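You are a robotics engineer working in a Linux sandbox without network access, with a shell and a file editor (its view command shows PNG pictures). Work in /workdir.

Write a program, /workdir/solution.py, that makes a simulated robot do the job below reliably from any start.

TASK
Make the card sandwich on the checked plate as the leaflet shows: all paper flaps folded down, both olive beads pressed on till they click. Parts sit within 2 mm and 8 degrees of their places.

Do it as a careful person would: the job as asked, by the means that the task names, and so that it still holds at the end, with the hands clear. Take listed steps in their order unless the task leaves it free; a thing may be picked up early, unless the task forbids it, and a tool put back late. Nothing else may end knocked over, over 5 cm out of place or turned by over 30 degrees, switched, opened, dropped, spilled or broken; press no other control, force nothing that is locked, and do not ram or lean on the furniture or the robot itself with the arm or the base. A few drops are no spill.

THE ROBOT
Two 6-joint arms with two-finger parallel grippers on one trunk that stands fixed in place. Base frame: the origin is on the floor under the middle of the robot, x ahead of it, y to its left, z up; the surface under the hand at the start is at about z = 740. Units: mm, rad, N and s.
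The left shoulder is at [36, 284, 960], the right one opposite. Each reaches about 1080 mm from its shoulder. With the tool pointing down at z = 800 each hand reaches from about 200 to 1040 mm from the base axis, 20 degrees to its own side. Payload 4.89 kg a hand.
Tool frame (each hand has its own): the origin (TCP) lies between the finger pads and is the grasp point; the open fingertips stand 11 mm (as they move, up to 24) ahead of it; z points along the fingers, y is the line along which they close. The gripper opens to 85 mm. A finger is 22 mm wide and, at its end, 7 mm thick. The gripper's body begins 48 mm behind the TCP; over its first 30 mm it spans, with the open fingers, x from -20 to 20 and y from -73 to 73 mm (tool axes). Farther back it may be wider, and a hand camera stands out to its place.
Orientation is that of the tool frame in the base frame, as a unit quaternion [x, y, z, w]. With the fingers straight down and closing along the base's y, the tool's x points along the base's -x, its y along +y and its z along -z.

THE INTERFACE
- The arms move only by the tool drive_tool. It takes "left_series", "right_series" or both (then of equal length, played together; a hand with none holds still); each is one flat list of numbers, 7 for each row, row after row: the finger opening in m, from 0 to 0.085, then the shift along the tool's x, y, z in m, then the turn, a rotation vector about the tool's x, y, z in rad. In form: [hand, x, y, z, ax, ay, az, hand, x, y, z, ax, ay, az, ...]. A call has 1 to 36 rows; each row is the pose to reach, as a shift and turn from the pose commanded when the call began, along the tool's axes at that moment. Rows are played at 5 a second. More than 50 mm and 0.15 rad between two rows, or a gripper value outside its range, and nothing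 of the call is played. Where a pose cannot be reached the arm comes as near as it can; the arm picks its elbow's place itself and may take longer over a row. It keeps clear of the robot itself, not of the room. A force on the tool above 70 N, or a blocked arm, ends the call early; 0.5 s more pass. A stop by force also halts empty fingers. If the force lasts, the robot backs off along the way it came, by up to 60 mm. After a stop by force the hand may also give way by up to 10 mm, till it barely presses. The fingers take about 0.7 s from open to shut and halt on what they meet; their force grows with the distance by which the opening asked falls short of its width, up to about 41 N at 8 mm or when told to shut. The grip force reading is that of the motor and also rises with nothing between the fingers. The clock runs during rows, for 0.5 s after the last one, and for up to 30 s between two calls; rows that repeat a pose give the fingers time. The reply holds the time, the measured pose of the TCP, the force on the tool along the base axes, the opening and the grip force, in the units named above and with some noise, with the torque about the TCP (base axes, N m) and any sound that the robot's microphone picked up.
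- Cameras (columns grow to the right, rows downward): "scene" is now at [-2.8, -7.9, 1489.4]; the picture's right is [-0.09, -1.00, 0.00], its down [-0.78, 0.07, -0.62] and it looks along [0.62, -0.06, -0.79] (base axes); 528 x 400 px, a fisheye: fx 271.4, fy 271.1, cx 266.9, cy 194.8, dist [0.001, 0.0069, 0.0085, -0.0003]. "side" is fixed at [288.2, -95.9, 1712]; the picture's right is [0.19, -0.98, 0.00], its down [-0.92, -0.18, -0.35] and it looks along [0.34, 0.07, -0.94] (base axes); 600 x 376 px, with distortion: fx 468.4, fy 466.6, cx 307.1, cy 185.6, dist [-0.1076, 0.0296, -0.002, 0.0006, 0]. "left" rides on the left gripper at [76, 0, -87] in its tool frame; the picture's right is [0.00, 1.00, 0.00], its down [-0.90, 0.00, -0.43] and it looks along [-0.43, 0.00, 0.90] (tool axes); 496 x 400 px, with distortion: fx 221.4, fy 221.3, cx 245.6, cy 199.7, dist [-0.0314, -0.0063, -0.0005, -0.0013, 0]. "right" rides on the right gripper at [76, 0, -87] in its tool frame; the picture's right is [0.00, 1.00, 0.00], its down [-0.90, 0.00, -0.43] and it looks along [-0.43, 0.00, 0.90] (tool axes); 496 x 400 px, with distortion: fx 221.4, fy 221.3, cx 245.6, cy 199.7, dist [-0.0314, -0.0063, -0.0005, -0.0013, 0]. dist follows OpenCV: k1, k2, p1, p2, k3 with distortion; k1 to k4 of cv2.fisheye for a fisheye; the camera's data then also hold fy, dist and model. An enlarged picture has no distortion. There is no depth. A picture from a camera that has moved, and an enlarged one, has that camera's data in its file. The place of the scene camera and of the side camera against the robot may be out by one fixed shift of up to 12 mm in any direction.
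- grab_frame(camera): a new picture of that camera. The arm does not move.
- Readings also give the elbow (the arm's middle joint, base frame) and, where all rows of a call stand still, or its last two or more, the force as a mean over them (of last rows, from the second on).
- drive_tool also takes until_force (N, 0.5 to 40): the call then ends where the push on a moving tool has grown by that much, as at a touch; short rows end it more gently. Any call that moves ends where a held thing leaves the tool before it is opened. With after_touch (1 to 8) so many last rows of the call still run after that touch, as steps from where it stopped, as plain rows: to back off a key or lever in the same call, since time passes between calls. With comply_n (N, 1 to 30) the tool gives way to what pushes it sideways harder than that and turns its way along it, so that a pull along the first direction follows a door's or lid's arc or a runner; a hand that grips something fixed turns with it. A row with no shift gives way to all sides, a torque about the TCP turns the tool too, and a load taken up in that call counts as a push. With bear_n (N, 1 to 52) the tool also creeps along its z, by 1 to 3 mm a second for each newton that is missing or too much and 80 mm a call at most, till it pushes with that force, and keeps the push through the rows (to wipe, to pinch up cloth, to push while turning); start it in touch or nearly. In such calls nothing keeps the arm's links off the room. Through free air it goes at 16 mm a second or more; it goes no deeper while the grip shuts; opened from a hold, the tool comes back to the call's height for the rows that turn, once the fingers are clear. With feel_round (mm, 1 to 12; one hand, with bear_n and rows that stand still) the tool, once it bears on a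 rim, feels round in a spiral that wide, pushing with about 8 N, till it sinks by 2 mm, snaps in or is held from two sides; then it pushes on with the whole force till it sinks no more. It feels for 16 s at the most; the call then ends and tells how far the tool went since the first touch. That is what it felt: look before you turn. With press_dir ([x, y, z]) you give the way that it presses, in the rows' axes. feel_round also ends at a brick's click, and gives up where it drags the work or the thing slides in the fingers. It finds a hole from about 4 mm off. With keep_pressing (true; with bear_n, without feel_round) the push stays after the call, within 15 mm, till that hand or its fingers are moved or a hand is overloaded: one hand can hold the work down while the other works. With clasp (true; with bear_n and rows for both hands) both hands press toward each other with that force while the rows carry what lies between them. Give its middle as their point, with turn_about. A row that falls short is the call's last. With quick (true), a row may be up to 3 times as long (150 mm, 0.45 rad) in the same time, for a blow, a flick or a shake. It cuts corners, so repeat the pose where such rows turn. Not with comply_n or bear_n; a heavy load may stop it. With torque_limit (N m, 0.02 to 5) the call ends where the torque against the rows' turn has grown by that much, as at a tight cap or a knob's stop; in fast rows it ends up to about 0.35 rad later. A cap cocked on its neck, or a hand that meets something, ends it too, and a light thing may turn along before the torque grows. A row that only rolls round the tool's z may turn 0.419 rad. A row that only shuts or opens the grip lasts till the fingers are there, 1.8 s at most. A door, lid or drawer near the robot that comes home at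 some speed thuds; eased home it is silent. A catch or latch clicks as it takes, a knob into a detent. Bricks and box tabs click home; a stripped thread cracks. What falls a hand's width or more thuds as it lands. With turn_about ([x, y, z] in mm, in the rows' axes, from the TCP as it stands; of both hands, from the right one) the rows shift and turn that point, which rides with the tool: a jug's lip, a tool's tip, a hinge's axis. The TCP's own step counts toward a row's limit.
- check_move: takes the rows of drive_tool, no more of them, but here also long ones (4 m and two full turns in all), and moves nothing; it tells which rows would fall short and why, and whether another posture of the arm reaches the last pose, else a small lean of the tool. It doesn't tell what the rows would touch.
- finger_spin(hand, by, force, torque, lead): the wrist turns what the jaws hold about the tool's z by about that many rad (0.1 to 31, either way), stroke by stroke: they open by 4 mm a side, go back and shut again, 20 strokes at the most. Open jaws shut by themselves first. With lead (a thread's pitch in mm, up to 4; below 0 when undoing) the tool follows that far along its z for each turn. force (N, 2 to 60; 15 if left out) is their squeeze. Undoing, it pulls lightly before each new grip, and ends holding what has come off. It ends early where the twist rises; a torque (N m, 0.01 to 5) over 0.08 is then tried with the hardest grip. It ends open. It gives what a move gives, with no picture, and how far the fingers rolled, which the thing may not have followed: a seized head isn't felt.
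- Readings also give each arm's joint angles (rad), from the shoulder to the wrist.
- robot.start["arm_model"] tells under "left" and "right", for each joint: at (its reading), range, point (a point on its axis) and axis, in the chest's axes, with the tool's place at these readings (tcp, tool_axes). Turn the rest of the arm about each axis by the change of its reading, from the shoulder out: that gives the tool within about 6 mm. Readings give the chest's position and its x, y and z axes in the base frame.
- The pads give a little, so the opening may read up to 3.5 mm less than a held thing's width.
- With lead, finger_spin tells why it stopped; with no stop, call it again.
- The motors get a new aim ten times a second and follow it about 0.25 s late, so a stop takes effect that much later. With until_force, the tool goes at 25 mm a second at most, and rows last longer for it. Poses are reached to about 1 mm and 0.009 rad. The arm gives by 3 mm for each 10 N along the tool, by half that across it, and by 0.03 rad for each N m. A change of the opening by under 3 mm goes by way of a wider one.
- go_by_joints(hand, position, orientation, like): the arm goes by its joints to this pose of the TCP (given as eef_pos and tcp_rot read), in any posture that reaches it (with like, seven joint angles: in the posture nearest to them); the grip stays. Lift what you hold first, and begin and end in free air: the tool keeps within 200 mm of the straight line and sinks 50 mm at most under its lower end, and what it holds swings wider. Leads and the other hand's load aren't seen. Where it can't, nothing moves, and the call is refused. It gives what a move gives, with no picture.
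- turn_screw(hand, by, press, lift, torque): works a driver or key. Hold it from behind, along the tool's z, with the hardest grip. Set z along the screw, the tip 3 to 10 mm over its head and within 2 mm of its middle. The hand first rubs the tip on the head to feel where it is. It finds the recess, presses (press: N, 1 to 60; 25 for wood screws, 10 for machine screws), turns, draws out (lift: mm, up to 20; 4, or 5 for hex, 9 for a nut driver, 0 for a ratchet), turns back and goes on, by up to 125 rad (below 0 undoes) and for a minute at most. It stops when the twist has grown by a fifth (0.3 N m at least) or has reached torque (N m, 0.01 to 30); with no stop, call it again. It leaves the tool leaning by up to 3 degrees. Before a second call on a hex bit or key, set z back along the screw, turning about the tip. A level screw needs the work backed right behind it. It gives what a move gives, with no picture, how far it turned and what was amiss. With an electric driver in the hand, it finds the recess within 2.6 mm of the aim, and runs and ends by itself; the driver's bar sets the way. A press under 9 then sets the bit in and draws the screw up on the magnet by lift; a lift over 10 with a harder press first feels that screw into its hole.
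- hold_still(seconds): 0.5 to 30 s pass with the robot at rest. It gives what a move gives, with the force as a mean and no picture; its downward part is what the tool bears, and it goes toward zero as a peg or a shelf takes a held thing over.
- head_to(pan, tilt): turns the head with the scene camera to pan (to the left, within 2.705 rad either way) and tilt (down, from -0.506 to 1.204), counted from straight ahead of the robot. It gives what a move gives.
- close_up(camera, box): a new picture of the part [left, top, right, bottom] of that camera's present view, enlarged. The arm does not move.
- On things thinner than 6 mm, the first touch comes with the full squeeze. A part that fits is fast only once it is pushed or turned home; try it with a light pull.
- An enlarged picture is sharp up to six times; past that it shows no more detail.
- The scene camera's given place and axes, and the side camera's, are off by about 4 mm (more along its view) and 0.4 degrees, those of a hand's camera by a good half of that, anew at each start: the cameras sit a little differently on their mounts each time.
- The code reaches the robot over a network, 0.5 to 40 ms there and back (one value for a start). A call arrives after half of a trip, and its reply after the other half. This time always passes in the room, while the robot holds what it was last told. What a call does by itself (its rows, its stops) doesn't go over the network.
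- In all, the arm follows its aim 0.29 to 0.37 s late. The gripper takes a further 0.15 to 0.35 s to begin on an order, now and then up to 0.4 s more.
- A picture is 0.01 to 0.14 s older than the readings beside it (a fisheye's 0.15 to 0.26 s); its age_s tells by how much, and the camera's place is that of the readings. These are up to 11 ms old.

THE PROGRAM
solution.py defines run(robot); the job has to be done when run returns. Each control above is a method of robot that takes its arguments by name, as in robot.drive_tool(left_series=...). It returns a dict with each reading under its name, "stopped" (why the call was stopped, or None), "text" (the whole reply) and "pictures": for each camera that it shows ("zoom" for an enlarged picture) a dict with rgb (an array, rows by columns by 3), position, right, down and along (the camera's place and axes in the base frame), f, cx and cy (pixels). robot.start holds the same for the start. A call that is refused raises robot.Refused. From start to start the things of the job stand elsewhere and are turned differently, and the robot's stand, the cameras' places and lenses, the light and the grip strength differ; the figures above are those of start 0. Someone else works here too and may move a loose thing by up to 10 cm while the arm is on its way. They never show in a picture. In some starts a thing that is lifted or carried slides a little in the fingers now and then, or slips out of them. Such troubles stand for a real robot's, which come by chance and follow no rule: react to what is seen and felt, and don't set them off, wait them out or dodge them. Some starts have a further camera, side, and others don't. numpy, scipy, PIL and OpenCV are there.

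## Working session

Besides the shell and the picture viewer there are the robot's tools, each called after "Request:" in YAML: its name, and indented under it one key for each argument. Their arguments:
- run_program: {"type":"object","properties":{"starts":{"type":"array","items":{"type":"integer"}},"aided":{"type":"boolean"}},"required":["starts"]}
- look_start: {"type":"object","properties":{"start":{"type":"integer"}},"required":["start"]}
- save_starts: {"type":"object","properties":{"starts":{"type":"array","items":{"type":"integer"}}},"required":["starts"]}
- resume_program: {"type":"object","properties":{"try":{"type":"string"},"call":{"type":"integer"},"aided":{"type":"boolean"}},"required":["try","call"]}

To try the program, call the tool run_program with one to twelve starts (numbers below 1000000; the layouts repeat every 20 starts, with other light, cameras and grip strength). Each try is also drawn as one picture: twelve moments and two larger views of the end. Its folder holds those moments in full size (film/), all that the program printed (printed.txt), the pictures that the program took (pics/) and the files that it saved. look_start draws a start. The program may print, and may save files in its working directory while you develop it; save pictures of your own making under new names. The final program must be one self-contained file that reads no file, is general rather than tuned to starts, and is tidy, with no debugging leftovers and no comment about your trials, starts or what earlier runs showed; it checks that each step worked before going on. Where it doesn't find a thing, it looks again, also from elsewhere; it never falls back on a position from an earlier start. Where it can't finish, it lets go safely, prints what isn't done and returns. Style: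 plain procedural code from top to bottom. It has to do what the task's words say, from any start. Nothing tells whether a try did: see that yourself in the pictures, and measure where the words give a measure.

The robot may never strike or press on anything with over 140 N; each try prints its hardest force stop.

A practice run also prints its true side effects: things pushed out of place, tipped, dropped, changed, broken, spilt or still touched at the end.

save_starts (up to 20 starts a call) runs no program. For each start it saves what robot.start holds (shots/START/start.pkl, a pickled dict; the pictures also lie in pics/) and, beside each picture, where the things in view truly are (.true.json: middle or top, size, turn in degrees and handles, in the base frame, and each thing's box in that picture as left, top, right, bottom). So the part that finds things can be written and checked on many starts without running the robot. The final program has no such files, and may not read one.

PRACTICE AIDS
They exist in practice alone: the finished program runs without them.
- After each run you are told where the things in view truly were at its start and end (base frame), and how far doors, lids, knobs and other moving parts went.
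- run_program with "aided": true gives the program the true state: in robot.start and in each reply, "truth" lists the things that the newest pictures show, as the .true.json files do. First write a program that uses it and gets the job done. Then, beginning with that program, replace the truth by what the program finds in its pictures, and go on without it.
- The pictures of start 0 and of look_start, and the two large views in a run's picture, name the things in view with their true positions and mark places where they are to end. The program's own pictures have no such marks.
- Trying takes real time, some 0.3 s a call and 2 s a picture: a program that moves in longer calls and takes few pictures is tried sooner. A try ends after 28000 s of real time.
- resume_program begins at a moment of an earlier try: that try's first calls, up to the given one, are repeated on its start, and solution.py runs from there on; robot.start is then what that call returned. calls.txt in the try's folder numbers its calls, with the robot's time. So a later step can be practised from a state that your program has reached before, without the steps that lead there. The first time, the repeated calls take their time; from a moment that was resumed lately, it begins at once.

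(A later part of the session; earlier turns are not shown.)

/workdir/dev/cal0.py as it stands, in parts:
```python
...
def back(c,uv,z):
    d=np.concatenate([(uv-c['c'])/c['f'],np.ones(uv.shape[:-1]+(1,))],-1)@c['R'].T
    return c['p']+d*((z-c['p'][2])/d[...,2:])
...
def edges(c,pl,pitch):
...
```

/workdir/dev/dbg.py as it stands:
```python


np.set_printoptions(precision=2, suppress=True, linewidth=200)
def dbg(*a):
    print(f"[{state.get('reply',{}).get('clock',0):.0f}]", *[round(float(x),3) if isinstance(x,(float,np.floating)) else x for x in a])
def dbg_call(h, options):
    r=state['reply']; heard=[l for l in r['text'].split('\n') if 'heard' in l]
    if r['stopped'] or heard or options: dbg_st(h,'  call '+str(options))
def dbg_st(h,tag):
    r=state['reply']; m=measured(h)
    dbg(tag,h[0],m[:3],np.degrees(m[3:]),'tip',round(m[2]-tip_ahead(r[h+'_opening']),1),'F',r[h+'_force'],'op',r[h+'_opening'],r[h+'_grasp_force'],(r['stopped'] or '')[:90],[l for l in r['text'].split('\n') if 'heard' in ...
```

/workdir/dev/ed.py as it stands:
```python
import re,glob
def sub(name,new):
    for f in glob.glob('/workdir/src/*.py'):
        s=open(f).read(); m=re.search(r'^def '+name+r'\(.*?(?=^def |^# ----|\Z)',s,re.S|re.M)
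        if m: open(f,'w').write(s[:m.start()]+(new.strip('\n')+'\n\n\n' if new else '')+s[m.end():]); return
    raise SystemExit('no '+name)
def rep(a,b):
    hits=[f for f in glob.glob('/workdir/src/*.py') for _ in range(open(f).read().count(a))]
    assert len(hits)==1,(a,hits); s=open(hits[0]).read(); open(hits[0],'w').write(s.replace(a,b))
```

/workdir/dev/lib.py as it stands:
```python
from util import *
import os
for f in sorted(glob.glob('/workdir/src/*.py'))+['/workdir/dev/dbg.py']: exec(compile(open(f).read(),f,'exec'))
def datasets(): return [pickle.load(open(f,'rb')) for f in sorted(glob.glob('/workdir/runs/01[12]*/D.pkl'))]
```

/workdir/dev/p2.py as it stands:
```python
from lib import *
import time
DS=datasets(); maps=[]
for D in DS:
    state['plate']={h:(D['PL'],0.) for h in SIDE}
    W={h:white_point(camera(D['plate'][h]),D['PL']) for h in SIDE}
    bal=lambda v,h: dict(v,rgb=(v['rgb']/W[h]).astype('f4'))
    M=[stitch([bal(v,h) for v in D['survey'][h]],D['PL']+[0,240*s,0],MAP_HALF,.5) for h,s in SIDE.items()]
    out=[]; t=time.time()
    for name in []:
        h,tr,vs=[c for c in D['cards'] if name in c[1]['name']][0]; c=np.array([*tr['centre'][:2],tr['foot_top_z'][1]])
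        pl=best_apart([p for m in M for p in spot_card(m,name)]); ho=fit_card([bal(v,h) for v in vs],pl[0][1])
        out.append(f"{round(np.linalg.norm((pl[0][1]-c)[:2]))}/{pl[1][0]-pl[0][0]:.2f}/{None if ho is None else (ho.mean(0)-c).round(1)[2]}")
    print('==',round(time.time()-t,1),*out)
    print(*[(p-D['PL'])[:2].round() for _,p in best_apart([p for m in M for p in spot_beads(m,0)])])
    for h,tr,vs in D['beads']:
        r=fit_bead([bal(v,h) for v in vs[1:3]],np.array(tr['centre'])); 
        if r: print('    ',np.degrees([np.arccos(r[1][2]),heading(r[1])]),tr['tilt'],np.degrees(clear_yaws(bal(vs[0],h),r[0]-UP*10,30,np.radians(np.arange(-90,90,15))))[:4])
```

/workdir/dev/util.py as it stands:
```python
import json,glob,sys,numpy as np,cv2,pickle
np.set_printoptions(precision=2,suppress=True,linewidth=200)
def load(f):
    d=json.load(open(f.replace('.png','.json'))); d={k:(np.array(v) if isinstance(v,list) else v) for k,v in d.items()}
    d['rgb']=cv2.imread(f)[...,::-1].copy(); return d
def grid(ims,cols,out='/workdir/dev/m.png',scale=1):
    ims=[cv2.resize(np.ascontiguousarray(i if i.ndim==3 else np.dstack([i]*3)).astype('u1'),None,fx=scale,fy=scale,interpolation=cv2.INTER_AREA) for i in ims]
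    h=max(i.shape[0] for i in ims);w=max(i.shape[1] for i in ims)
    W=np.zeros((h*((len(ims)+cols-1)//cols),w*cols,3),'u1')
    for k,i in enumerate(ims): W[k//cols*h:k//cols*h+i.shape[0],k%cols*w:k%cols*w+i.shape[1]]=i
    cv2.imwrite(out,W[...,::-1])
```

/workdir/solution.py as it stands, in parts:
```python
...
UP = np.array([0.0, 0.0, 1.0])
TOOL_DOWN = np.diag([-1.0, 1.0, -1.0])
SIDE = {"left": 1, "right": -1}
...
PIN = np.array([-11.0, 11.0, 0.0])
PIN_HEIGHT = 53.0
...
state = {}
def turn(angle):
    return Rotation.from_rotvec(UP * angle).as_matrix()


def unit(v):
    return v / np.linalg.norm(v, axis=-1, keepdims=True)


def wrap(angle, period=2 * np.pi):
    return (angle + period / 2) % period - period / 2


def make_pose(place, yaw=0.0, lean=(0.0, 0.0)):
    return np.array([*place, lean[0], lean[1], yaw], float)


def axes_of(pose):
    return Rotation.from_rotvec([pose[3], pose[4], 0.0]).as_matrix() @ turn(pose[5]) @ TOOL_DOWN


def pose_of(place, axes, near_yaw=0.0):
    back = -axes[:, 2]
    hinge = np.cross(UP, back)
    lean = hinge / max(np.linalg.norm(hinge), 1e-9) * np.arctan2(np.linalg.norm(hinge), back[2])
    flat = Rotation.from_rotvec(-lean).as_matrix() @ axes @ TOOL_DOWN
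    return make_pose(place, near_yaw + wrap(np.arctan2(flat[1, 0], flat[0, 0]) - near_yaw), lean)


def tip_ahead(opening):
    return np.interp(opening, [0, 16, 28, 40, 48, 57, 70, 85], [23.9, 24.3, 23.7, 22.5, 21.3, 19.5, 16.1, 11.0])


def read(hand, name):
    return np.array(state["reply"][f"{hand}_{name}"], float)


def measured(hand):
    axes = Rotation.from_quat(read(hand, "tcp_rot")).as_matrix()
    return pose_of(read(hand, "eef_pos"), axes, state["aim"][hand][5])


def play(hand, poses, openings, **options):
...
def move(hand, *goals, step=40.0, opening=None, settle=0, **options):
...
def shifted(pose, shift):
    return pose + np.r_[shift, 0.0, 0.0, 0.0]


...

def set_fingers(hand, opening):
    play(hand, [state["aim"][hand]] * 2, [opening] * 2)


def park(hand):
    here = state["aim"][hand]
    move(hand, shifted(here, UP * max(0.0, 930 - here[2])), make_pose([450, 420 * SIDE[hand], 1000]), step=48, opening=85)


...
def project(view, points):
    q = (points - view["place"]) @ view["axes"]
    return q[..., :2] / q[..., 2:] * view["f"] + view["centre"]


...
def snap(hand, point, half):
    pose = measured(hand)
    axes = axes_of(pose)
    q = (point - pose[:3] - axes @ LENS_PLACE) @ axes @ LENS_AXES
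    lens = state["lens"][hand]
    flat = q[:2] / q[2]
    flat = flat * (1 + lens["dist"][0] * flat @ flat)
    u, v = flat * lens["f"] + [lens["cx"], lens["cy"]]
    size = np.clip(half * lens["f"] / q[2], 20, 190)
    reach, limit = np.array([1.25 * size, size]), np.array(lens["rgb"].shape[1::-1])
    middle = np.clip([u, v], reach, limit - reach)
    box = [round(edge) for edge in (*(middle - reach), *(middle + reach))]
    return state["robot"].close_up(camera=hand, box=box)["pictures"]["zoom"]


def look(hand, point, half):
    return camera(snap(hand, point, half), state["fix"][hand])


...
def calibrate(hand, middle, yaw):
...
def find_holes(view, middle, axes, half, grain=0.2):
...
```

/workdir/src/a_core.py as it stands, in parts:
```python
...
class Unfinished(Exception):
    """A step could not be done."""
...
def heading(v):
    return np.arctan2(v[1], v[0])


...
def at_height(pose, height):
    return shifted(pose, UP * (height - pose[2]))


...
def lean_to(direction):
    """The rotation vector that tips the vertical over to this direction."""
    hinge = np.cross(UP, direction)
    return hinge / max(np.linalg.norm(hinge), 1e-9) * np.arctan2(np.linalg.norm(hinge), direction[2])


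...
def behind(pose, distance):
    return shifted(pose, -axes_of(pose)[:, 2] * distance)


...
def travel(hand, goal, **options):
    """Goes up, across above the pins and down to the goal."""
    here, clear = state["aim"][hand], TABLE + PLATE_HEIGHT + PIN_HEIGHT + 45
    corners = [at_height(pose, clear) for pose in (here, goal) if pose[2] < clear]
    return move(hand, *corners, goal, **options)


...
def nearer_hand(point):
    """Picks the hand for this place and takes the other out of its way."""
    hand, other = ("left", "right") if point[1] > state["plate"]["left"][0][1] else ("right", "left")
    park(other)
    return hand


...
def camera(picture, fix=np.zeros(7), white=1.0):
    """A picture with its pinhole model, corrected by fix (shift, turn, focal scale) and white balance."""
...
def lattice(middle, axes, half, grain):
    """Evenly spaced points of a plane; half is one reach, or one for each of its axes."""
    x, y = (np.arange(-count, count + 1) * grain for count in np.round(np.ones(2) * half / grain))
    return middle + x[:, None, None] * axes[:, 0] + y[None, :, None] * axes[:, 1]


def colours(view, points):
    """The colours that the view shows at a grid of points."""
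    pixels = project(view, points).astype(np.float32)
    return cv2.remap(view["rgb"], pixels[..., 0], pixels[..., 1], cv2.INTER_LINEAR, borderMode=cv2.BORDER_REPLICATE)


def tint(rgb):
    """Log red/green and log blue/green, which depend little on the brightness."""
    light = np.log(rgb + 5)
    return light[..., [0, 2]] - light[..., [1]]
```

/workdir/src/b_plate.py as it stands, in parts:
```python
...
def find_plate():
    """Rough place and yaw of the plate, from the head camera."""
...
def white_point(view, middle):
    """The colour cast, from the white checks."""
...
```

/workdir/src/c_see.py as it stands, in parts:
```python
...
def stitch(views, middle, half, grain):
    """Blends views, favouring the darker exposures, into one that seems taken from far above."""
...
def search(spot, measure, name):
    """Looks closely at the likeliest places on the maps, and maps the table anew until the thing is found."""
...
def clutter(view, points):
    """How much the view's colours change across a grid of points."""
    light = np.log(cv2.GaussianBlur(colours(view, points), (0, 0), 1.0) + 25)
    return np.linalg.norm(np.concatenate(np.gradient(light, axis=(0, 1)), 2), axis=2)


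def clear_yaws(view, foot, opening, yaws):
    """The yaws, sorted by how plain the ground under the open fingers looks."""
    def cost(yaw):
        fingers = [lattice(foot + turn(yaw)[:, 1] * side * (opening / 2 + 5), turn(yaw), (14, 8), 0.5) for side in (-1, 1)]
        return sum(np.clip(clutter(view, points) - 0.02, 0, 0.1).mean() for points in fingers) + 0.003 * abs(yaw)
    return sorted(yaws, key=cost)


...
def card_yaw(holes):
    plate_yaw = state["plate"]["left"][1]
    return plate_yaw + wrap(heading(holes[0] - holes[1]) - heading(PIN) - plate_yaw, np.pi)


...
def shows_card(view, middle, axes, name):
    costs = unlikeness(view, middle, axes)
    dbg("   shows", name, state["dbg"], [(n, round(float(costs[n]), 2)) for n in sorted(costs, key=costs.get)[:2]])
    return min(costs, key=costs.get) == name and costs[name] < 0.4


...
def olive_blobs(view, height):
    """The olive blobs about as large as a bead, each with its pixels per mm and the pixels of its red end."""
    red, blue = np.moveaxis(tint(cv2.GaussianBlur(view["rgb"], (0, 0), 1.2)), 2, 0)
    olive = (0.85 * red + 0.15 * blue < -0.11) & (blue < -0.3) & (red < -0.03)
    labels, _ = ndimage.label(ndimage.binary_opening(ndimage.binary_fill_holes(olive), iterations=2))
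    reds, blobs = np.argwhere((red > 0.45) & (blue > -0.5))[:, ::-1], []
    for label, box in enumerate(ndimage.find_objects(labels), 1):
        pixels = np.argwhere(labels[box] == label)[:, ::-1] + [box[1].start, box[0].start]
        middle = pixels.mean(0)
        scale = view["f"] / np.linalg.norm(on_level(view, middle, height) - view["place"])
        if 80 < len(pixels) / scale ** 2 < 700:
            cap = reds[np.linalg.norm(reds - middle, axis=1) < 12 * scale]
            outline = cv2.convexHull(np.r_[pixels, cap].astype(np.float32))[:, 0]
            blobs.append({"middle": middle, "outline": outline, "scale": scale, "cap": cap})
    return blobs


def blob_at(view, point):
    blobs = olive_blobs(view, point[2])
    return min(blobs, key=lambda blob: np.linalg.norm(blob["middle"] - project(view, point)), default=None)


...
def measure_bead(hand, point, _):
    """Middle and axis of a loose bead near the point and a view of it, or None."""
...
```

```bash
cd /workdir/dev && cat > p5.py <<'E'
from lib import *
DS=datasets(); A=[];B=[];C=[]
for D in DS:
    W={h:white_point(camera(D['plate'][h]),D['PL']) for h in SIDE}
    bal=lambda v,h: dict(v,rgb=(v['rgb']/W[h]).astype('f4'))
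    for h,tr,vs in D['beads']:
        c=np.array(tr['centre']); M=stitch([bal(v,h) for v in D['survey'][h]],c,20,.5)
        T=tint(cv2.GaussianBlur(M['rgb'],(0,0),1.2)); r=np.linalg.norm(lattice(0,LEVEL,20,.5),axis=2)
        ring=T[(r<7)&(T[...,0]<.1)]
        v=bal(vs[1],h); T2=tint(colours(v,lattice(c,LEVEL,20,.5))); r2=T2[(r<7.5)&(T2[...,0]<.3)]
        print(W[h],'map',np.quantile(ring,[.2,.5,.8],axis=0).T.ravel(),'bg',np.median(T[r>14],0),'close',np.quantile(r2,[.2,.5,.9],axis=0).T.ravel(),np.median(T2[(r>10)&(r<13)],0))
        A.append(M['rgb'].clip(0,255)); B.append((128+T[...,0]*400).clip(0,255)); C.append((255+T[...,1]*250).clip(0,255))
grid(A+B+C,12,scale=1.4)
E
python p5.py
```

```text
[1.06 1.   0.93] map [-0.13 -0.12 -0.06 -0.77 -0.68 -0.5 ] bg [-0.05  0.05] close [-0.13 -0.11 -0.09 -0.69 -0.63 -0.31] [-0.05  0.04]
[1.05 1.   0.95] map [-0.12 -0.11 -0.1  -0.76 -0.65 -0.38] bg [-0.04  0.04] close [-0.12 -0.11 -0.09 -0.79 -0.7  -0.3 ] [-0.04  0.03]
[1.05 1.   0.98] map [-0.1  -0.08 -0.03 -0.72 -0.6  -0.38] bg [ 0.08 -0.14] close [-0.11 -0.09 -0.05 -0.69 -0.65 -0.3 ] [ 0.08 -0.15]
[1.05 1.   0.98] map [-0.08 -0.05 -0.01 -0.61 -0.49 -0.25] bg [ 0.09 -0.14] close [-0.09 -0.07  0.02 -0.71 -0.61 -0.34] [ 0.1  -0.16]
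[1.08 1.   0.9 ] map [-0.1  -0.07 -0.02 -0.71 -0.58 -0.4 ] bg [ 0.06 -0.12] close [-0.11 -0.07 -0.   -0.69 -0.66 -0.49] [ 0.08 -0.16]
[1.06 1.   0.92] map [-0.12 -0.11 -0.11 -0.81 -0.75 -0.61] bg [-0.04  0.04] close [-0.12 -0.11 -0.09 -0.8  -0.74 -0.33] [-0.04  0.04]
[1.17 1.   0.86] map [-0.12 -0.12 -0.1  -0.78 -0.67 -0.42] bg [-0.05  0.04] close [-0.11 -0.1  -0.08 -0.8  -0.7  -0.32] [-0.05  0.02]
[1.11 1.   0.88] map [-0.12 -0.11 -0.1  -0.82 -0.76 -0.65] bg [-0.04  0.04] close [-0.12 -0.1  -0.07 -0.78 -0.71 -0.27] [-0.04  0.03]
[1.02 1.   0.94] map [-0.11 -0.09 -0.06 -0.71 -0.63 -0.49] bg [ 0.06 -0.12] close [-0.1  -0.04  0.01 -0.61 -0.58 -0.52] [ 0.08 -0.18]
[1.02 1.   1.  ] map [-0.12 -0.11 -0.06 -0.71 -0.6  -0.45] bg [-0.04  0.05] close [-0.12 -0.11 -0.08 -0.69 -0.66 -0.26] [-0.04  0.05]
[1.06 1.   0.94] map [-0.12 -0.11 -0.1  -0.77 -0.65 -0.35] bg [-0.04  0.04] close [-0.09 -0.08 -0.05 -0.7  -0.62 -0.41] [-0.04 -0.11]
[1.05 1.   0.95] map [-0.09 -0.07 -0.02 -0.86 -0.77 -0.67] bg [-0.04  0.04] close [-0.11 -0.09 -0.01 -0.85 -0.75 -0.38] [-0.03  0.03]
```

View /workdir/dev/m.png

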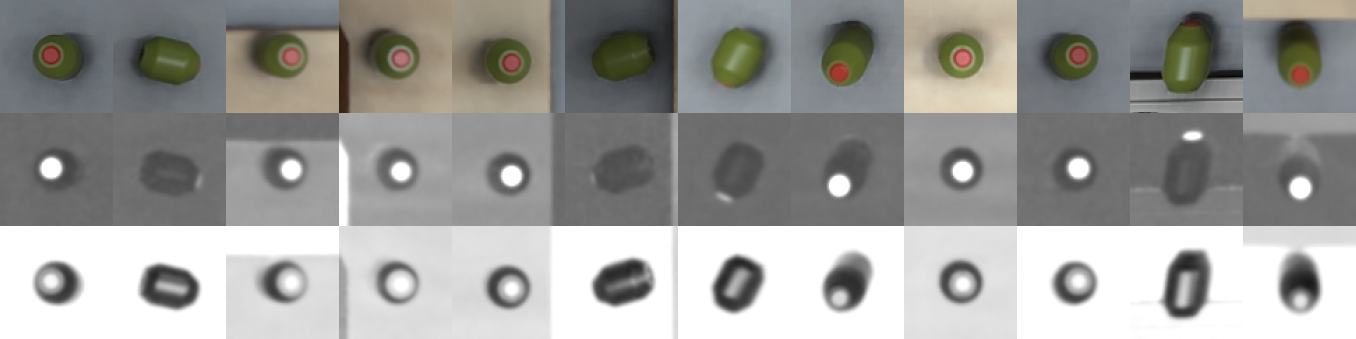

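```bash
cd /workdir/dev && python - <<'E'
from ed import *
rep('olive = (0.85 * red + 0.15 * blue < -0.11) & (blue < -0.3) & (red < -0.03)','olive = (blue < -0.3) & (red < 0.03)')
E
python p2.py | grep -v -e blob -e '^  ' -e '=='
cat > ../src/d_job.py <<'E'
# ---------------------------------------------------------------- gripping

def holding(hand):
    return read(hand, "opening") > state["opening"][hand] + 2.5


def hover(hand, tips, opening):
    """Stops with the open fingertips a little short of the pose tips."""
    return travel(hand, behind(tips, tip_ahead(opening) + 26), opening=opening, settle=2)


def grasp(hand, tips, width, squeeze):
    """Feels its way to the pose tips and grips there. Returns whether something of that width is held."""
    start, goal = state["aim"][hand].copy(), behind(tips, tip_ahead(state["opening"][hand]))
    if not move(hand, goal, step=2.5, until_force=4):
        blocked = np.linalg.norm((measured(hand) - goal)[:3]) > 6
        move(hand, start if blocked else behind(measured(hand), 0.7))
        if blocked:
            return False
    set_fingers(hand, width - squeeze, width)
    dbg_st(hand, "grip")
    return holding(hand)


def carrying(hand, point, target, rotation):
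    """The tool's pose that turns what it holds by the rotation and brings its point to the target."""
    here = measured(hand)
    return pose_of(target + rotation @ (here[:3] - point), rotation @ axes_of(here), here[5])


def let_go(hand):
    """Opens the fingers a little and draws them back."""
    set_fingers(hand, min(85.0, read(hand, "opening") + 10))
    move(hand, behind(state["aim"][hand], 25), step=15)


def set_down(hand, pose):
    """Lowers what the hand holds till it rests, about where the tool is at this pose, and lets go."""
    if holding(hand) and travel(hand, shifted(pose, UP * 20), step=25):
        move(hand, shifted(pose, UP * -30), step=1.5, until_force=3)
    let_go(hand)


# ---------------------------------------------------------------- cards

def pick_card(name):
    """Grips the card by its edges. Returns the hand and the card's holes, or None for them."""
    card = CARDS[name]
    hand, holes, _ = search(spot_card, measure_card, name)
    _, width, thickness = card["size"]
    tips = make_pose(holes.mean(0) - UP * (thickness + 2), card_yaw(holes) + card.get("skew", 0))
    hover(hand, tips, 85 if "crust" in card else width + 16)
    pairs = find_holes(look(hand, holes.mean(0), 40), holes.mean(0), LEVEL, 25)[:3]
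    dbg("again", [(round(float(s), 2), p.mean(0) - holes.mean(0)) for s, p in pairs[:1]]); dbg_truth(hand, name)
    if not any(np.linalg.norm(pair.mean(0) - holes.mean(0)) < 2 for _, pair in pairs):
        return hand, None
    # A hard squeeze would pop a flap over the holes.
    if grasp(hand, tips, width, 5.5 if "crust" in card else 10):
        return hand, holes
    let_go(hand)
    return hand, None


def held_card(hand, depth):
    """Middle and axes of the held card, from its holes, or None. Its face lies about depth ahead of the TCP."""
    here = measured(hand)
    middle, axes = behind(here, -depth)[:3], axes_of(here) @ TOOL_DOWN
    view = look(hand, middle, 36)
    pairs = [holes for _, holes in find_holes(view, middle, axes, 30) if abs((holes.mean(0) - middle) @ axes[:, 1]) < 5]
    if not pairs:
        return None
    holes = pairs[0] if (pairs[0][0] - pairs[0][1]) @ axes @ PIN > 0 else pairs[0][::-1]

    def turned(x):
        return axes @ Rotation.from_euler("zy", x[3:]).as_matrix()

    def misfit(x):
        error = project(view, middle + x[:3] + np.array([PIN, -PIN]) @ turned(x).T) - project(view, holes)
        return np.r_[error.ravel() / view["f"] * 1000, x[2], x[4] / 0.05]

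    x = least_squares(misfit, np.zeros(5)).x
    dbg("held", x[:3], np.degrees(x[3:]), np.linalg.norm(holes[0] - holes[1]))
    return middle + x[:3], turned(x)


def thread_card(hand, name, depth, top):
    """Slides the held card down the pins to just above the height top. Returns whether it is on them."""
    (plate, yaw), thickness = state["plate"][hand], CARDS[name]["size"][2]
    touching = plate + UP * (PIN_HEIGHT + thickness)
    above = make_pose(touching + UP * (5 + depth), yaw + CARDS[name].get("skew", 0))
    for _ in range(4):
        move(hand, at_height(state["aim"][hand], above[2] + 5), shifted(above, UP * 5), above, step=25, settle=2)
        seen = holding(hand) and held_card(hand, depth)
        dbg_truth(hand, name)
        if not seen:
            return False
        start = carrying(hand, seen[0], touching + UP * 4, turn(yaw) @ seen[1].T)
        move(hand, start, settle=1)
        move(hand, shifted(start, UP * -12), step=1.5, until_force=4)
        sunk = start[2] - 4 - measured(hand)[2]
        if sunk > 2.5:
            end = shifted(start, UP * (top + thickness - 1 - touching[2]))
            for _ in range(4):
                if not holding(hand) or move(hand, end, step=3, until_force=10) or measured(hand)[2] < end[2] + 5:
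                    break
            return measured(hand)[2] < start[2] - 14
        depth -= sunk
    return False


def on_stack(hand, name, top):
    """Whether the card shows on the stack, with its face at the height top."""
    plate, yaw = state["plate"][hand]
    face = np.r_[plate[:2], top]
    travel(hand, make_pose(plate + [40, 0, PIN_HEIGHT + 45], yaw), opening=85, settle=2)
    view = look(hand, face, 45)
    dbg_save("stack", (name, face, yaw, view))
    return shows_card(view, face, turn(yaw), name) or "crust" in CARDS[name]


def lay_card(name, top):
    """Puts the card on the stack, which reaches up to top. Returns the hand that did it."""
    for _ in range(8):
        hand, holes = pick_card(name)
        if holes is None:
            continue
        source = measured(hand)
        if thread_card(hand, name, source[2] - holes[:, 2].mean(), top):
            let_go(hand)
        else:
            set_down(hand, source)
        if on_stack(hand, name, top + CARDS[name]["size"][2]):
            return hand
    raise Unfinished(f"the {name} could not be put on the pins")


def fold_flaps(hand, name, top):
    """Pinches each pair of flaps inward and presses them down onto the face at the height top."""
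    plate, yaw = state["plate"][hand]
    length, width, _ = CARDS[name]["size"]
    for swing, span in [(0, width), (-SIDE[hand] * np.pi / 2, length)]:
        start = make_pose([*plate[:2], top + 5 + tip_ahead(85)], yaw + swing)
        travel(hand, start, opening=85, step=25)
        set_fingers(hand, span - 20)
        move(hand, at_height(start, top - 3 + tip_ahead(span - 20)), step=2)
        dbg_st(hand, "fold")
        move(hand, shifted(state["aim"][hand], UP * 20), step=15)
    on_stack(hand, name, top)


# ---------------------------------------------------------------- beads

def free_spot():
    """A bare patch of the table between the robot and the plate."""
    points = lattice(state["plate"]["left"][0] + [-185, 0, -PLATE_HEIGHT], LEVEL, (60, 220), 1.0)
    left, right = (clutter(state["maps"][hand], points) for hand in SIDE)
    busy = ndimage.maximum_filter(np.where(points[..., 1] > points[..., 1].mean(), left, right), (90, 160))
    cost = busy + 2e-4 * np.linalg.norm(points - points.mean((0, 1)), axis=2)
    return points[np.unravel_index(cost.argmin(), cost.shape)]


def pick_bead(hand, middle, tips):
    """Grips the bead, if it is still in its place."""
    hover(hand, tips, 30)
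    view = look(hand, middle, 25)
    blob = blob_at(view, middle)
    dbg("again", blob and (blob["middle"] - project(view, middle)) / blob["scale"]); dbg_truth(hand, "bead")
    if blob is None or np.linalg.norm(blob["middle"] - project(view, middle)) > 4.5 * blob["scale"]:
        return False
    if grasp(hand, tips, 16, 12):
        return True
    let_go(hand)
    return False


def start_on_pin(hand, seated):
    """Lowers the held bead onto the pin's tip; seated is the tool's pose with the bead home."""
    travel(hand, shifted(seated, UP * 14), step=25, settle=1)
    dbg_truth(hand, "bead")
    if holding(hand):
        move(hand, shifted(seated, UP * 3), step=1, until_force=4)
    dbg_truth(hand, "bead")
    return holding(hand) and measured(hand)[2] < seated[2] + 6.5


def press_home(hand, seated):
    """Presses the held bead on till it clicks, and lets go."""
    clicks = state["clicks"]
    while state["clicks"] == clicks and read(hand, "force")[2] < 15 and state["aim"][hand][2] > seated[2] - 8:
        if not move(hand, shifted(state["aim"][hand], UP * -1.5)):
            break
        dbg_st(hand, "press")
    let_go(hand)
    dbg_truth(hand, "bead")
    return state["clicks"] > clicks


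def put_bead(side):
    """Presses a bead onto the pin on this side ("left" or "right")."""
    def seat(hand):
        plate, yaw = state["plate"][hand]
        return plate + turn(yaw) @ PIN * SIDE[side] + UP * (PIN_HEIGHT + 0.5)

    outward = np.array([0.0, SIDE[side], 0.0])
    between = state["plate"][side][1] - np.pi / 4
    laid = None
    for _ in range(10):
        hand, found = side, None
        if laid is not None:
            found = measure_bead(nearer_hand(seat(side)), laid, "bead")
        if found:
            middle, axis, view = found
        else:
            hand, middle, axis, view = search(spot_beads, measure_bead, "bead")
        laid = None
        if axis[2] > 0.9:
            yaw = clear_yaws(view, middle - UP * 10, 30, np.radians(np.arange(-90, 90, 15)))[0]
            if not pick_bead(hand, middle, make_pose(middle - UP * 7, yaw)):
                continue
            source = measured(hand)
            seated = carrying(hand, middle, seat(hand), turn(between - yaw))
            if not start_on_pin(hand, seated):
                set_down(hand, source)
            elif press_home(hand, seated):
                return
        elif found and axis @ outward > 0.85:
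            level = unit(axis * [1, 1, 0])
            tips = make_pose(middle, heading(-level), lean_to(level) / 3)
            if not pick_bead(hand, middle, shifted(tips, axes_of(tips) @ [-3.5, 0, 4])):
                continue
            source = measured(hand)
            rotation = Rotation.from_rotvec(-lean_to(level)).as_matrix()
            if not start_on_pin(hand, carrying(hand, middle, seat(hand), rotation)):
                set_down(hand, source)
                continue
            let_go(hand)
            tips = make_pose(seat(hand) - UP * 4, between)
            hover(hand, tips, 30)
            dbg_truth(hand, "bead")
            if grasp(hand, tips, 16, 12) and press_home(hand, measured(hand)):
                return
        else:
            if not pick_bead(hand, middle, make_pose(middle - UP * 6, wrap(heading(axis), np.pi))):
                continue
            laid = free_spot() + UP * 8
            set_down(hand, make_pose(laid + UP * (tip_ahead(16) - 6), wrap(measured(hand)[5] + heading(outward) - heading(axis))))
            dbg_truth(hand, "bead")
    raise Unfinished(f"no bead could be pressed onto the {side} pin")


# ---------------------------------------------------------------- the job

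def make_sandwich():
    for hand in SIDE:
        park(hand)
    middle, yaw = find_plate()
    for hand in ("right", "left"):
        park("right")
        if not any(calibrate(hand, middle, yaw, distance) for distance in (230, 270)):
            raise Unfinished(f"the {hand} camera could not make out the plate")
    top = state["plate"]["left"][0][2]
    for name, card in CARDS.items():
        dbg("=====", name)
        hand = lay_card(name, top)
        top += card["size"][2]
        if "crust" in card:
            fold_flaps(hand, name, top)
            top += 0.5
    dbg_checkpoint("beads")
    for side in SIDE:
        dbg("===== bead", side)
        put_bead(side)


def run(robot):
    state.update(robot=robot, reply=robot.start, clicks=0, fix={}, white={}, plate={}, maps={}, visited=[])
    state["aim"] = {hand: np.zeros(6) for hand in SIDE}
    state["aim"] = {hand: measured(hand) for hand in SIDE}
    state["opening"] = {hand: 85.0 for hand in SIDE}
    state["lens"] = {hand: robot.grab_frame(camera=hand)["pictures"][hand] for hand in SIDE}
    try:
        make_sandwich()
    except Unfinished as trouble:
        print(f"Not done: {trouble}.")
    for hand in SIDE:
        park(hand)
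E
python - <<'E'
from ed import *
sub('set_fingers','''
def set_fingers(hand, opening, width=0.0):
    """Opens or shuts slowly. While they shut on something of this width, the fingertips keep their depth."""
    now = float(np.clip(read(hand, "opening"), 0, 85))
    openings = [*np.linspace(now, opening, int(abs(opening - now) / 5) + 2)[1:], opening]
    rises = [max(0.0, tip_ahead(max(gap, width)) - tip_ahead(now)) for gap in openings]
    return play(hand, [behind(state["aim"][hand], rise) for rise in rises], openings)
''')
E
cat >> dbg.py <<'E'
SAVED=[]
def dbg_save(tag,x):
    SAVED.append((tag,x))
def dbg_truth(h,name):
    if 'truth' not in state['robot'].start: return
    r=state['robot'].grab_frame(camera=h); m=measured(h)
    dbg('     truth',[(np.array(t['centre']),t.get('yaw'),t.get('tilt')) for t in r['truth'] if name in t['name'] and 'flap' not in t['name'] and np.linalg.norm(t['centre']-m[:3])<150],'tcp',m[:3])
class Counted:
    def __init__(s,r): s._r=r; s.n=0; s.start=r.start; s.Refused=r.Refused
    def __getattr__(s,k):
        f=getattr(s._r,k)
        def g(**kw): s.n+=1; return f(**kw)
        return g
def dbg_checkpoint(tag):
    import pickle
    dbg('CHECKPOINT',tag,state['robot'].n)
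    pickle.dump({k:v for k,v in state.items() if k!='robot'},open(f'state_{tag}.pkl','wb'))
E
cat > quiet.py <<'E'

_run=run
def run(robot):
    import sys,traceback,pickle
    out=sys.stdout; sys.stdout=open('log.txt','w')
    try: _run(Counted(robot))
    except Exception: traceback.print_exc(file=sys.stdout); out.write(traceback.format_exc()[-500:])
    finally:
        sys.stdout.close(); sys.stdout=out
        def small(x):
            if isinstance(x,dict) and 'rgb' in x: return dict(x,rgb=x['rgb'].astype('f2'))
            return tuple(small(y) for y in x) if isinstance(x,tuple) else x
        pickle.dump([small(s) for s in SAVED],open('saved.pkl','wb'))
        print(''.join(l for l in open('log.txt') if not l.startswith('['))[-300:])
E
cat > build.sh <<'E'
cd /workdir; cat src/*.py dev/dbg.py "$@" dev/quiet.py > solution.py; python -m pyflakes solution.py 2>/dev/null; python -c "import ast;ast.parse(open('solution.py').read())"
E
sh build.sh
```

```text
[-145.   80.] [-137. -105.] [246.  72.] [250.  51.]
[0] cap [568.09  -8.46 749.95] [-0.07 -0.09  9.42] 0.255
[0] bead [ 575.44 -185.94  747.7     0.23    0.97    0.07] 0.271 0.0
[-92. -45.] [-71. -98.] [224.  86.] [229.  64.]
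[0] cap [523.94 -77.53 762.51] [-0.17 -0.14  9.24] 0.146
[0] cap [ 543.94 -133.54  762.51] [ 0.13 -0.48  7.81] 0.051
[-71. 261.] [ -68. -294.] [238. 134.] [241. 113.]
[0] cap [642.87 226.82 762.13] [ 0.11 -0.12  9.57] 0.017
[0] bead [ 649.51 -333.76  747.57    0.27   -0.97    0.03] 0.255 0.07
[-152.   64.] [ 30. 231.] [ 86. 491.] [ 87. 447.] [108. 517.] [ 142. -314.] [174. 472.] [238.  15.]
[0] bead [461.2   73.69 747.72   0.88  -0.47   0.09] 0.312 0.145
[0] cap [ 768.05 -304.39  751.09] [ 0.01 -0.45  8.11] 0.12
[-141. -115.] [-57. 228.] [245. 182.] [248. 161.]
[0] cap [658.65 192.74 762.65] [ 0.13 -0.28  8.78] 0.013
[0] cap [ 572.5  -147.63  750.07] [-0.05 -0.12  9.16] 0.043
[ 163. -170.] [180.  26.] [243. 129.] [247. 107.]
[0] bead [809.64 -50.1  748.98  -0.95   0.04  -0.3 ] 0.242 0.016
[0] cap [ 788.92 -253.83  750.56] [ 0.07 -0.31  8.41] 0.048
```

Request:
run_program:
  starts: [5]
  aided: true

```text
start 5: the program ran to its end; ended at 789 s after 550 calls; force stops 0; side effects: none; picture: runs/013_start5/film.png
truly, at the start (base frame, mm): pale bread tile middle [657.0, 65.0, 767.0], turned -90.0 degrees; punched lettuce card middle [833.0, -315.0, 766.0], turned -86.0 degrees; punched ham card middle [833.0, 145.0, 766.0], turned -96.0 degrees; punched cheese card middle [833.0, -210.0, 766.0], turned -82.0 degrees; punched onion card middle [745.0, -315.0, 766.0], turned -93.0 degrees; dark bread tile middle [657.0, -235.0, 767.0], turned -90.0 degrees; punched bacon card middle [745.0, 40.0, 766.0], turned -86.0 degrees; punched tomato card middle [833.0, 40.0, 766.0], turned -96.0 degrees; punched egg card middle [745.0, 145.0, 766.0], turned -82.0 degrees; seeded bread tile middle [745.0, -210.0, 767.0], turned -90.0 degrees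; olive bead middle [568.0, -9.0, 750.0], turned -76.0 degrees; olive bead middle [575.0, -186.0, 748.0], turned -13.0 degrees; pale bread tile near flap middle [624.0, 65.0, 775.0], turned to 60.0 degrees (shut 180.0, open 0.0); pale bread tile left flap middle [657.0, 96.0, 775.0], turned to 70.0 degrees (shut 180.0, open 0.0); pale bread tile right flap middle [657.0, 35.0, 775.0], turned to 67.0 degrees (shut 180.0, open 0.0); pale bread tile far flap middle [689.0, 65.0, 775.0], turned to 64.0 degrees (shut 180.0, open 0.0)
truly, at the end (base frame, mm): pale bread tile middle [714.0, -85.0, 769.0], turned -89.0 degrees; punched lettuce card middle [714.0, -85.0, 774.0], turned -90.0 degrees; punched ham card middle [714.0, -85.0, 777.0], turned -90.0 degrees; punched cheese card middle [714.0, -85.0, 780.0], turned -90.0 degrees; punched onion card middle [714.0, -85.0, 783.0], turned -90.0 degrees; dark bread tile middle [714.0, -85.0, 788.0], turned -90.0 degrees; punched bacon card middle [714.0, -85.0, 793.0], turned -89.0 degrees; punched tomato card middle [714.0, -85.0, 796.0], turned -89.0 degrees; punched egg card middle [714.0, -84.0, 799.0], turned -89.0 degrees; seeded bread tile middle [714.0, -85.0, 804.0], turned -89.0 degrees; olive bead middle [703.0, -74.0, 819.0], turned -110.0 degrees; olive bead middle [513.0, -86.0, 748.0], turned 176.0 degrees; blue napkin middle [744.0, -557.0, 764.0], its own corners [[799.0, -501.0, 779.0], [735.0, -511.0, 753.0], [692.0, -660.0, 773.0], [822.0, -585.0, 754.0]], 25% lying open
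truly, parts that move: pale bread tile near flap turns from 180 (shut) to 0 (open) degrees: 60 at the start, 60 to 180 on the way, 180 at the end; pale bread tile left flap turns from 180 (shut) to 0 (open) degrees: 70 at the start, 70 to 180 on the way, 180 at the end; pale bread tile right flap turns from 180 (shut) to 0 (open) degrees: 67 at the start, 67 to 180 on the way, 180 at the end; pale bread tile far flap turns from 180 (shut) to 0 (open) degrees: 64 at the start, 64 to 180 on the way, 180 at the end; dark bread tile right flap turns from 180 (shut) to 0 (open) degrees: 67 at the start, 66.9 to 180 on the way, 180 at the end; dark bread tile near flap turns from 180 (shut) to 0 (open) degrees: 60 at the start, 60 to 180 on the way, 180 at the end; dark bread tile far flap turns from 180 (shut) to 0 (open) degrees: 64 at the start, 64 to 180 on the way, 180 at the end; dark bread tile left flap turns from 180 (shut) to 0 (open) degrees: 70 at the start, 69.9 to 180 on the way, 180 at the end
Not done: no bead could be pressed onto the right pin.
```

```bash
cd /workdir && head -32 runs/013_start5/log.txt | cut -c1-210; echo ...; grep -A70 CHECKPOINT runs/013_start5/log.txt | cut -c1-200
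```

```text
[4] plate 0.086 [717.82 -89.64 765.5 ] 0.0
[22] calib right [ -2.23  -0.52  -3.08   0.     0.    -0.     0.   715.15 -84.74 765.74   0.     0.02] 0.002 0.091 785 [1.05 1.   0.94]
[42] calib left [ -0.23  -0.2   -2.12  -0.     0.    -0.     0.   715.05 -84.82 765.68   0.     0.05] 0.003 0.069 677 [1.07 1.   0.92]
[42] ===== pale bread
[60] card pale bread [657.8   64.68 765.68] [645.62  76.27 771.02 667.73  54.33 770.65]
[60]    shows pale bread (array([0.08, 0.01, 0.08, 0.  ], dtype=float32), np.float32(-0.18)) [('pale bread', 0.07), ('dark bread', 0.16)]
[62] again [(1.78, array([-0.2, -0.1,  0. ]))]
[62]      truth [(array([657.,  65., 767.]), -90.0, 0)] tcp [656.3  65.3 801.1]
[65]   call {'until_force': 4} l [656.3  66.1 773.1] [ 0.   -0.    0.11] tip 762.1 F [0.7, 0.4, 0.3] op 85.3 0.0  []
[67] grip l [655.3  65.7 781.1] [ 0.   -0.    0.11] tip 761.8 F [-0.2, 0.0, -0.1] op 57.6 23.5  []
[70] held [2.15 0.34 0.27] [-0.32 -1.43] 31.537
[70]      truth [(array([718., -85., 827.]), -90.0, 0)] tcp [716.3 -84.9 838.8]
[74]   call {'until_force': 4} l [713.2 -85.3 826.3] [0.11 1.6  0.46] tip 807.0 F [-0.6, -0.7, -1.2] op 57.6 22.9  []
[77]   call {'until_force': 10} l [712.9 -85.6 786.2] [-0.01  1.6   0.46] tip 766.9 F [-0.6, -0.3, 0.6] op 57.6 22.9  []
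[82]    shows pale bread (array([ 0.08,  0.  ,  0.1 , -0.04], dtype=float32), np.float32(-0.17)) [('pale bread', 0.07), ('dark bread', 0.16)]
[89] fold l [715.3 -85.2 794.6] [ 0.   -0.23  0.  ] tip 771.8 F [-1.5, 2.9, 7.9] op 37.5 1.6  []
[99] fold l [714.2 -84.5 794.5] [  0.24  -0.08 -89.6 ] tip 772.0 F [-1.1, 0.4, 7.8] op 39.9 0.6  []
[104]    shows pale bread (array([ 0.08,  0.  ,  0.12, -0.09], dtype=float32), np.float32(-0.34)) [('pale bread', 0.17), ('dark bread', 0.19)]
[104] ===== lettuce
[114] card lettuce [ 834.15 -314.99  765.74] [ 821.29 -304.78  767.56  844.69 -325.    767.54]
[114]    shows lettuce (array([-0.21, -0.67, -0.22, -0.71], dtype=float32), np.float32(0.14)) [('lettuce', 0.01), ('cheese', 0.4)]
[116] again [(1.82, array([-0.1,  0.2,  0. ]))]
[116]      truth [(array([ 833., -315.,  766.]), -86.0, 0)] tcp [ 831.4 -314.   797.8]
[118]   call {'until_force': 4} r [ 833.  -315.5  773.5] [-0.    0.11  4.36] tip 762.5 F [0.0, 0.8, -0.4] op 85.4 0.0  []
[121] grip r [ 833.7 -315.3  779. ] [-0.    0.11  4.36] tip 762.5 F [-0.1, 0.3, -0.5] op 68.6 36.7  []
[125] held [1.23 0.03 0.3 ] [-0.86 -1.48] 31.537
[125]      truth [(array([715., -85., 828.]), -90.0, 0)] tcp [714.7 -84.5 839.3]
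[128]   call {'until_force': 4} r [714.5 -84.6 824.4] [-0.01  1.6   0.92] tip 807.9 F [0.3, 0.2, -0.5] op 68.6 36.4  []
[131]   call {'until_force': 10} r [714.1 -85.3 788.9] [-0.01  1.6   0.92] tip 772.4 F [-0.6, 0.3, 0.8] op 68.6 36.7  []
[136]    shows lettuce (array([-0.23, -0.62, -0.22, -0.66], dtype=float32), np.float32(0.04)) [('lettuce', 0.05), ('cheese', 0.43)]
[136] ===== ham
[145] card ham [833.55 145.68 765.68] [823.38 157.33 766.78 842.98 133.27 766.76]
...
[376] CHECKPOINT beads 266
[376] ===== bead left
[384] blob [569.49  -5.54 765.68] [567.81  -8.59 751.78] 0.166 [30, 30]
[384] cap [567.67  -8.75 751.13] [-0.14 -0.16  8.85] 0.0
[386] again [ 0.13 -0.68]
[386]      truth [(array([568.,  -9., 750.]), -76.0, 0)] tcp [570.9 -10.1 793. ]
[389]   call {'until_force': 4} l [567.6  -9.3 768.8] [  0.26   0.2  -14.95] tip 745.3 F [0.0, -0.4, 0.1] op 29.8 0.0  []
[392] grip l [567.4  -8.7 770.4] [ -0.21   0.14 -15.06] tip 746.1 F [0.5, 0.3, 0.9] op 15.7 31.6  []
[395]      truth [(array([704., -74., 832.]), -107.0, 0)] tcp [703.8 -73.3 851.8]
[398]   call {'until_force': 4} l [703.3 -73.8 842. ] [ -0.12   0.3  -44.92] tip 817.7 F [-0.4, -0.4, -0.3] op 15.7 31.2  []
[398]      truth [(array([704., -74., 823.]), -107.0, 0)] tcp [703.3 -73.8 842. ]
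[399] press l [703.3 -73.8 841.1] [ -0.12   0.3  -44.92] tip 816.8 F [-1.2, 0.5, 0.4] op 15.7 31.0  []
[399] press l [703.1 -73.8 839.4] [ -0.12   0.3  -44.92] tip 815.1 F [-0.7, -0.2, 1.4] op 15.7 31.0  []
[400]   call {} l [702.9 -73.7 838.7] [ -0.19   0.45 -44.92] tip 814.4 F [-2.2, 0.8, 3.3] op 15.7 31.7  ['heard: snap']
[400] press l [702.9 -73.7 838.7] [ -0.19   0.45 -44.92] tip 814.4 F [-2.2, 0.8, 3.3] op 15.7 31.7  ['heard: snap']
[403]      truth [(array([703., -74., 819.]), -110.0, 0)] tcp [703.7 -73.6 862.4]
[403] ===== bead right
[411] blob [ 576.66 -190.61  765.68] [ 574.74 -186.32  750.3 ] 0.153 [3, 0]
[411] bead [ 575.74 -185.77  748.27    0.13    0.95    0.27] 0.307 0.31
[415] again [ 0.27 -1.37]
[415]      truth [(array([ 575., -186.,  748.]), -13.0, 90)] tcp [ 576.3 -185.1  791.4]
[418]   call {'until_force': 4} r [ 575.9 -186.2  765.3] [-0.08  0.09 82.3 ] tip 741.8 F [-0.5, -0.3, -0.1] op 30.1 0.0  []
[420] grip r [ 575.8 -186.2  766.1] [-0.08  0.09 82.3 ] tip 741.8 F [-0.6, 0.9, -0.8] op 15.7 31.1  []
[431]   call {'until_force': 3} r [505.4 -85.4 765.9] [  0.    -0.   -89.84] tip 741.6 F [-0.2, -0.2, 0.3] op 15.7 30.6 stopped in row 18 (right hand): the force on the tool changed by as much as was 
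[434]      truth [(array([505., -85., 748.]), -180.0, 90)] tcp [504.9 -85.4 790.7]
[440] blob [505.05 -84.82 748.18] [504.38 -84.75 750.41] 0.08 [0, 6]
[440] bead [505.31 -85.37 748.42  -0.08  -1.03   0.18] 0.331 0.288
[446] again [-0.13 -0.34]
[446]      truth [(array([505., -85., 748.]), -180.0, 90)] tcp [ 503.6 -104.1  790. ]
[449]   call {'until_force': 4} r [504.2 -93.1 767.3] [29.77 -2.35 85.39] tip 743.8 F [-0.1, -0.4, 0.0] op 30.2 0.1  []
[451] grip r [504.  -93.  768.2] [29.77 -2.35 85.39] tip 743.9 F [0.2, -0.1, -0.2] op 15.8 30.7  []
[455]      truth [(array([703., -74., 819.]), -110.0, 0), (array([725., -96., 833.]), -166.0, 2)] tcp [726.6 -76.  841.4]
[457]   call {'until_force': 4} r [728.1 -76.  837.7] [-59.76   4.82  85.32] tip 813.4 F [-0.1, 0.9, 0.8] op 15.8 31.0 stopped in row 6 (right hand): the force on the tool changed by as much as was as
[457]      truth [(array([703., -74., 819.]), -110.0, 0), (array([726., -96., 829.]), -167.0, 2)] tcp [728.1 -76.  837.7]
[465]   call {'until_force': 3} r [502.6 -92.7 767.9] [29.52 -2.23 85.47] tip 743.6 F [-0.1, -0.3, 0.3] op 15.8 30.6 stopped in row 17 (right hand): the force on the tool changed by as much as was ask
[477] blob [960.65 -11.46 765.68] [950.03  -7.04 778.68] 0.133 [16, 16]
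[477] cap [949.21  -6.92 770.38] [-0.82  0.13  1.2 ] 0.201
[477] bead [949.52  -7.51 776.58  -1.08   0.1    1.25] 1.457 0.801
[495] blob [508.01 -77.66 765.68] [504.03 -84.03 749.41] 0.139 [5, 0]
[495] bead [504.66 -84.78 747.87   0.01  -1.    -0.03] 0.259 0.168
[499] again [ 0.06 -1.07]
[499]      truth [(array([504., -85., 748.]), 177.0, 90)] tcp [504.3 -85.2 790.5]
[502]   call {'until_force': 4} l [503.6 -84.3 764.3] [  0.32   0.16 -89.11] tip 740.8 F [-0.2, 0.3, -0.4] op 30.1 0.0  []
[505] grip l [504.  -84.8 765.4] [  0.16   0.   -89.11] tip 741.1 F [0.1, 0.8, -0.3] op 15.3 31.3  []
[512]   call {'until_force': 3} l [575.2 -84.5 765. ] [ -0.08  -0.24 -90.16] tip 740.7 F [-0.8, 0.4, 0.6] op 15.3 31.4 stopped in row 17 (left hand): the force on the tool changed by as much as was as
[515]      truth [(array([703., -74., 819.]), -110.0, 0), (array([575., -85., 748.]), 179.0, 90)] tcp [575.4 -85.7 790.3]
[524] blob [575.05 -84.82 748.18] [574.88 -84.5  749.96] 0.035 [0, 7]
[524] bead [575.75 -85.13 748.04  -0.08  -0.98   0.17] 0.286 0.3
[529] again [0.31 0.1 ]
[529]      truth [(array([703., -74., 819.]), -110.0, 0), (array([575., -85., 748.]), 179.0, 90)] tcp [ 574.8 -104.7  790.3]
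[532]   call {'until_force': 4} r [575.5 -91.8 766.9] [29.6 -2.2 85.3] tip 743.4 F [-0.2, -0.7, 0.0] op 29.5 0.1  []
[534] grip r [574.5 -91.7 768. ] [30.09 -2.71 85.3 ] tip 743.7 F [0.0, -0.2, -0.1] op 15.5 31.0  []
[539]      truth [(array([703., -74., 819.]), -110.0, 0), (array([726., -96., 831.]), -166.0, 1)] tcp [727.6 -76.8 837.7]
[540]   call {'until_force': 4} r [728.  -76.7 837.2] [-59.4    4.21  85.8 ] tip 812.9 F [2.1, -0.8, 0.6] op 15.5 30.6 stopped in row 4 (right hand): the force on the tool changed by as much as was as
[540]      truth [(array([703., -74., 819.]), -110.0, 0), (array([727., -96., 830.]), -166.0, 1)] tcp [728.  -76.7 837.2]
[548]   call {'until_force': 3} r [574.1 -90.5 767.4] [29.91 -2.68 85.39] tip 743.1 F [0.6, -0.5, -0.2] op 15.5 30.7 stopped in row 17 (right hand): the force on the tool changed by as much as was ask
[562] blob [715.78 -45.55 765.68] [706.12 -72.65 812.51] 0.532 [62, 0]
[562] bead [706.35 -73.44 812.32   0.73  -0.9   -1.76] 2.05 0.771
[576] blob [576.5  -90.41 765.68] [574.86 -83.2  749.38] 0.044 [0, 6]
[576] bead [575.5  -83.92 747.82  -0.11  -0.97   0.21] 0.271 0.212
[580] again [0.59 1.27]
[580]      truth [(array([703., -74., 819.]), -110.0, 0), (array([575., -84., 748.]), 176.0, 90)] tcp [571.7 -84.8 790.3]
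[583]   call {'until_force': 4} r [575.1 -83.7 764.4] [-0.23  0.26 83.68] tip 740.9 F [0.2, 0.0, 0.8] op 30.4 0.1  []
[585] grip r [575.2 -83.8 765.8] [ 0.07 -0.25 83.51] tip 741.5 F [0.2, -0.5, -0.5] op 15.3 30.4  []
[592]   call {'until_force': 3} r [505.3 -84.9 765.9] [-0.24 -0.08 89.68] tip 741.6 F [-0.7, -0.7, 1.0] op 15.3 30.1 stopped in row 16 (right hand): the force on the tool changed by as much as was ask
[595]      truth [(array([505., -85., 748.]), 180.0, 90)] tcp [505.1 -84.8 790.9]
[601] blob [505.05 -84.82 748.18] [504.73 -84.72 749.86] 0.015 [0, 7]
[601] bead [505.58 -85.35 748.03  -0.08  -0.98   0.17] 0.311 0.331
[606] again [0.35 0.21]
[606]      truth [(array([505., -85., 748.]), 180.0, 90)] tcp [ 502.8 -103.5  787.7]
[609]   call {'until_force': 4} r [504.7 -92.3 766.7] [30.   -2.4  85.55] tip 743.3 F [-0.6, 0.4, -0.4] op 30.7 0.1  []
```

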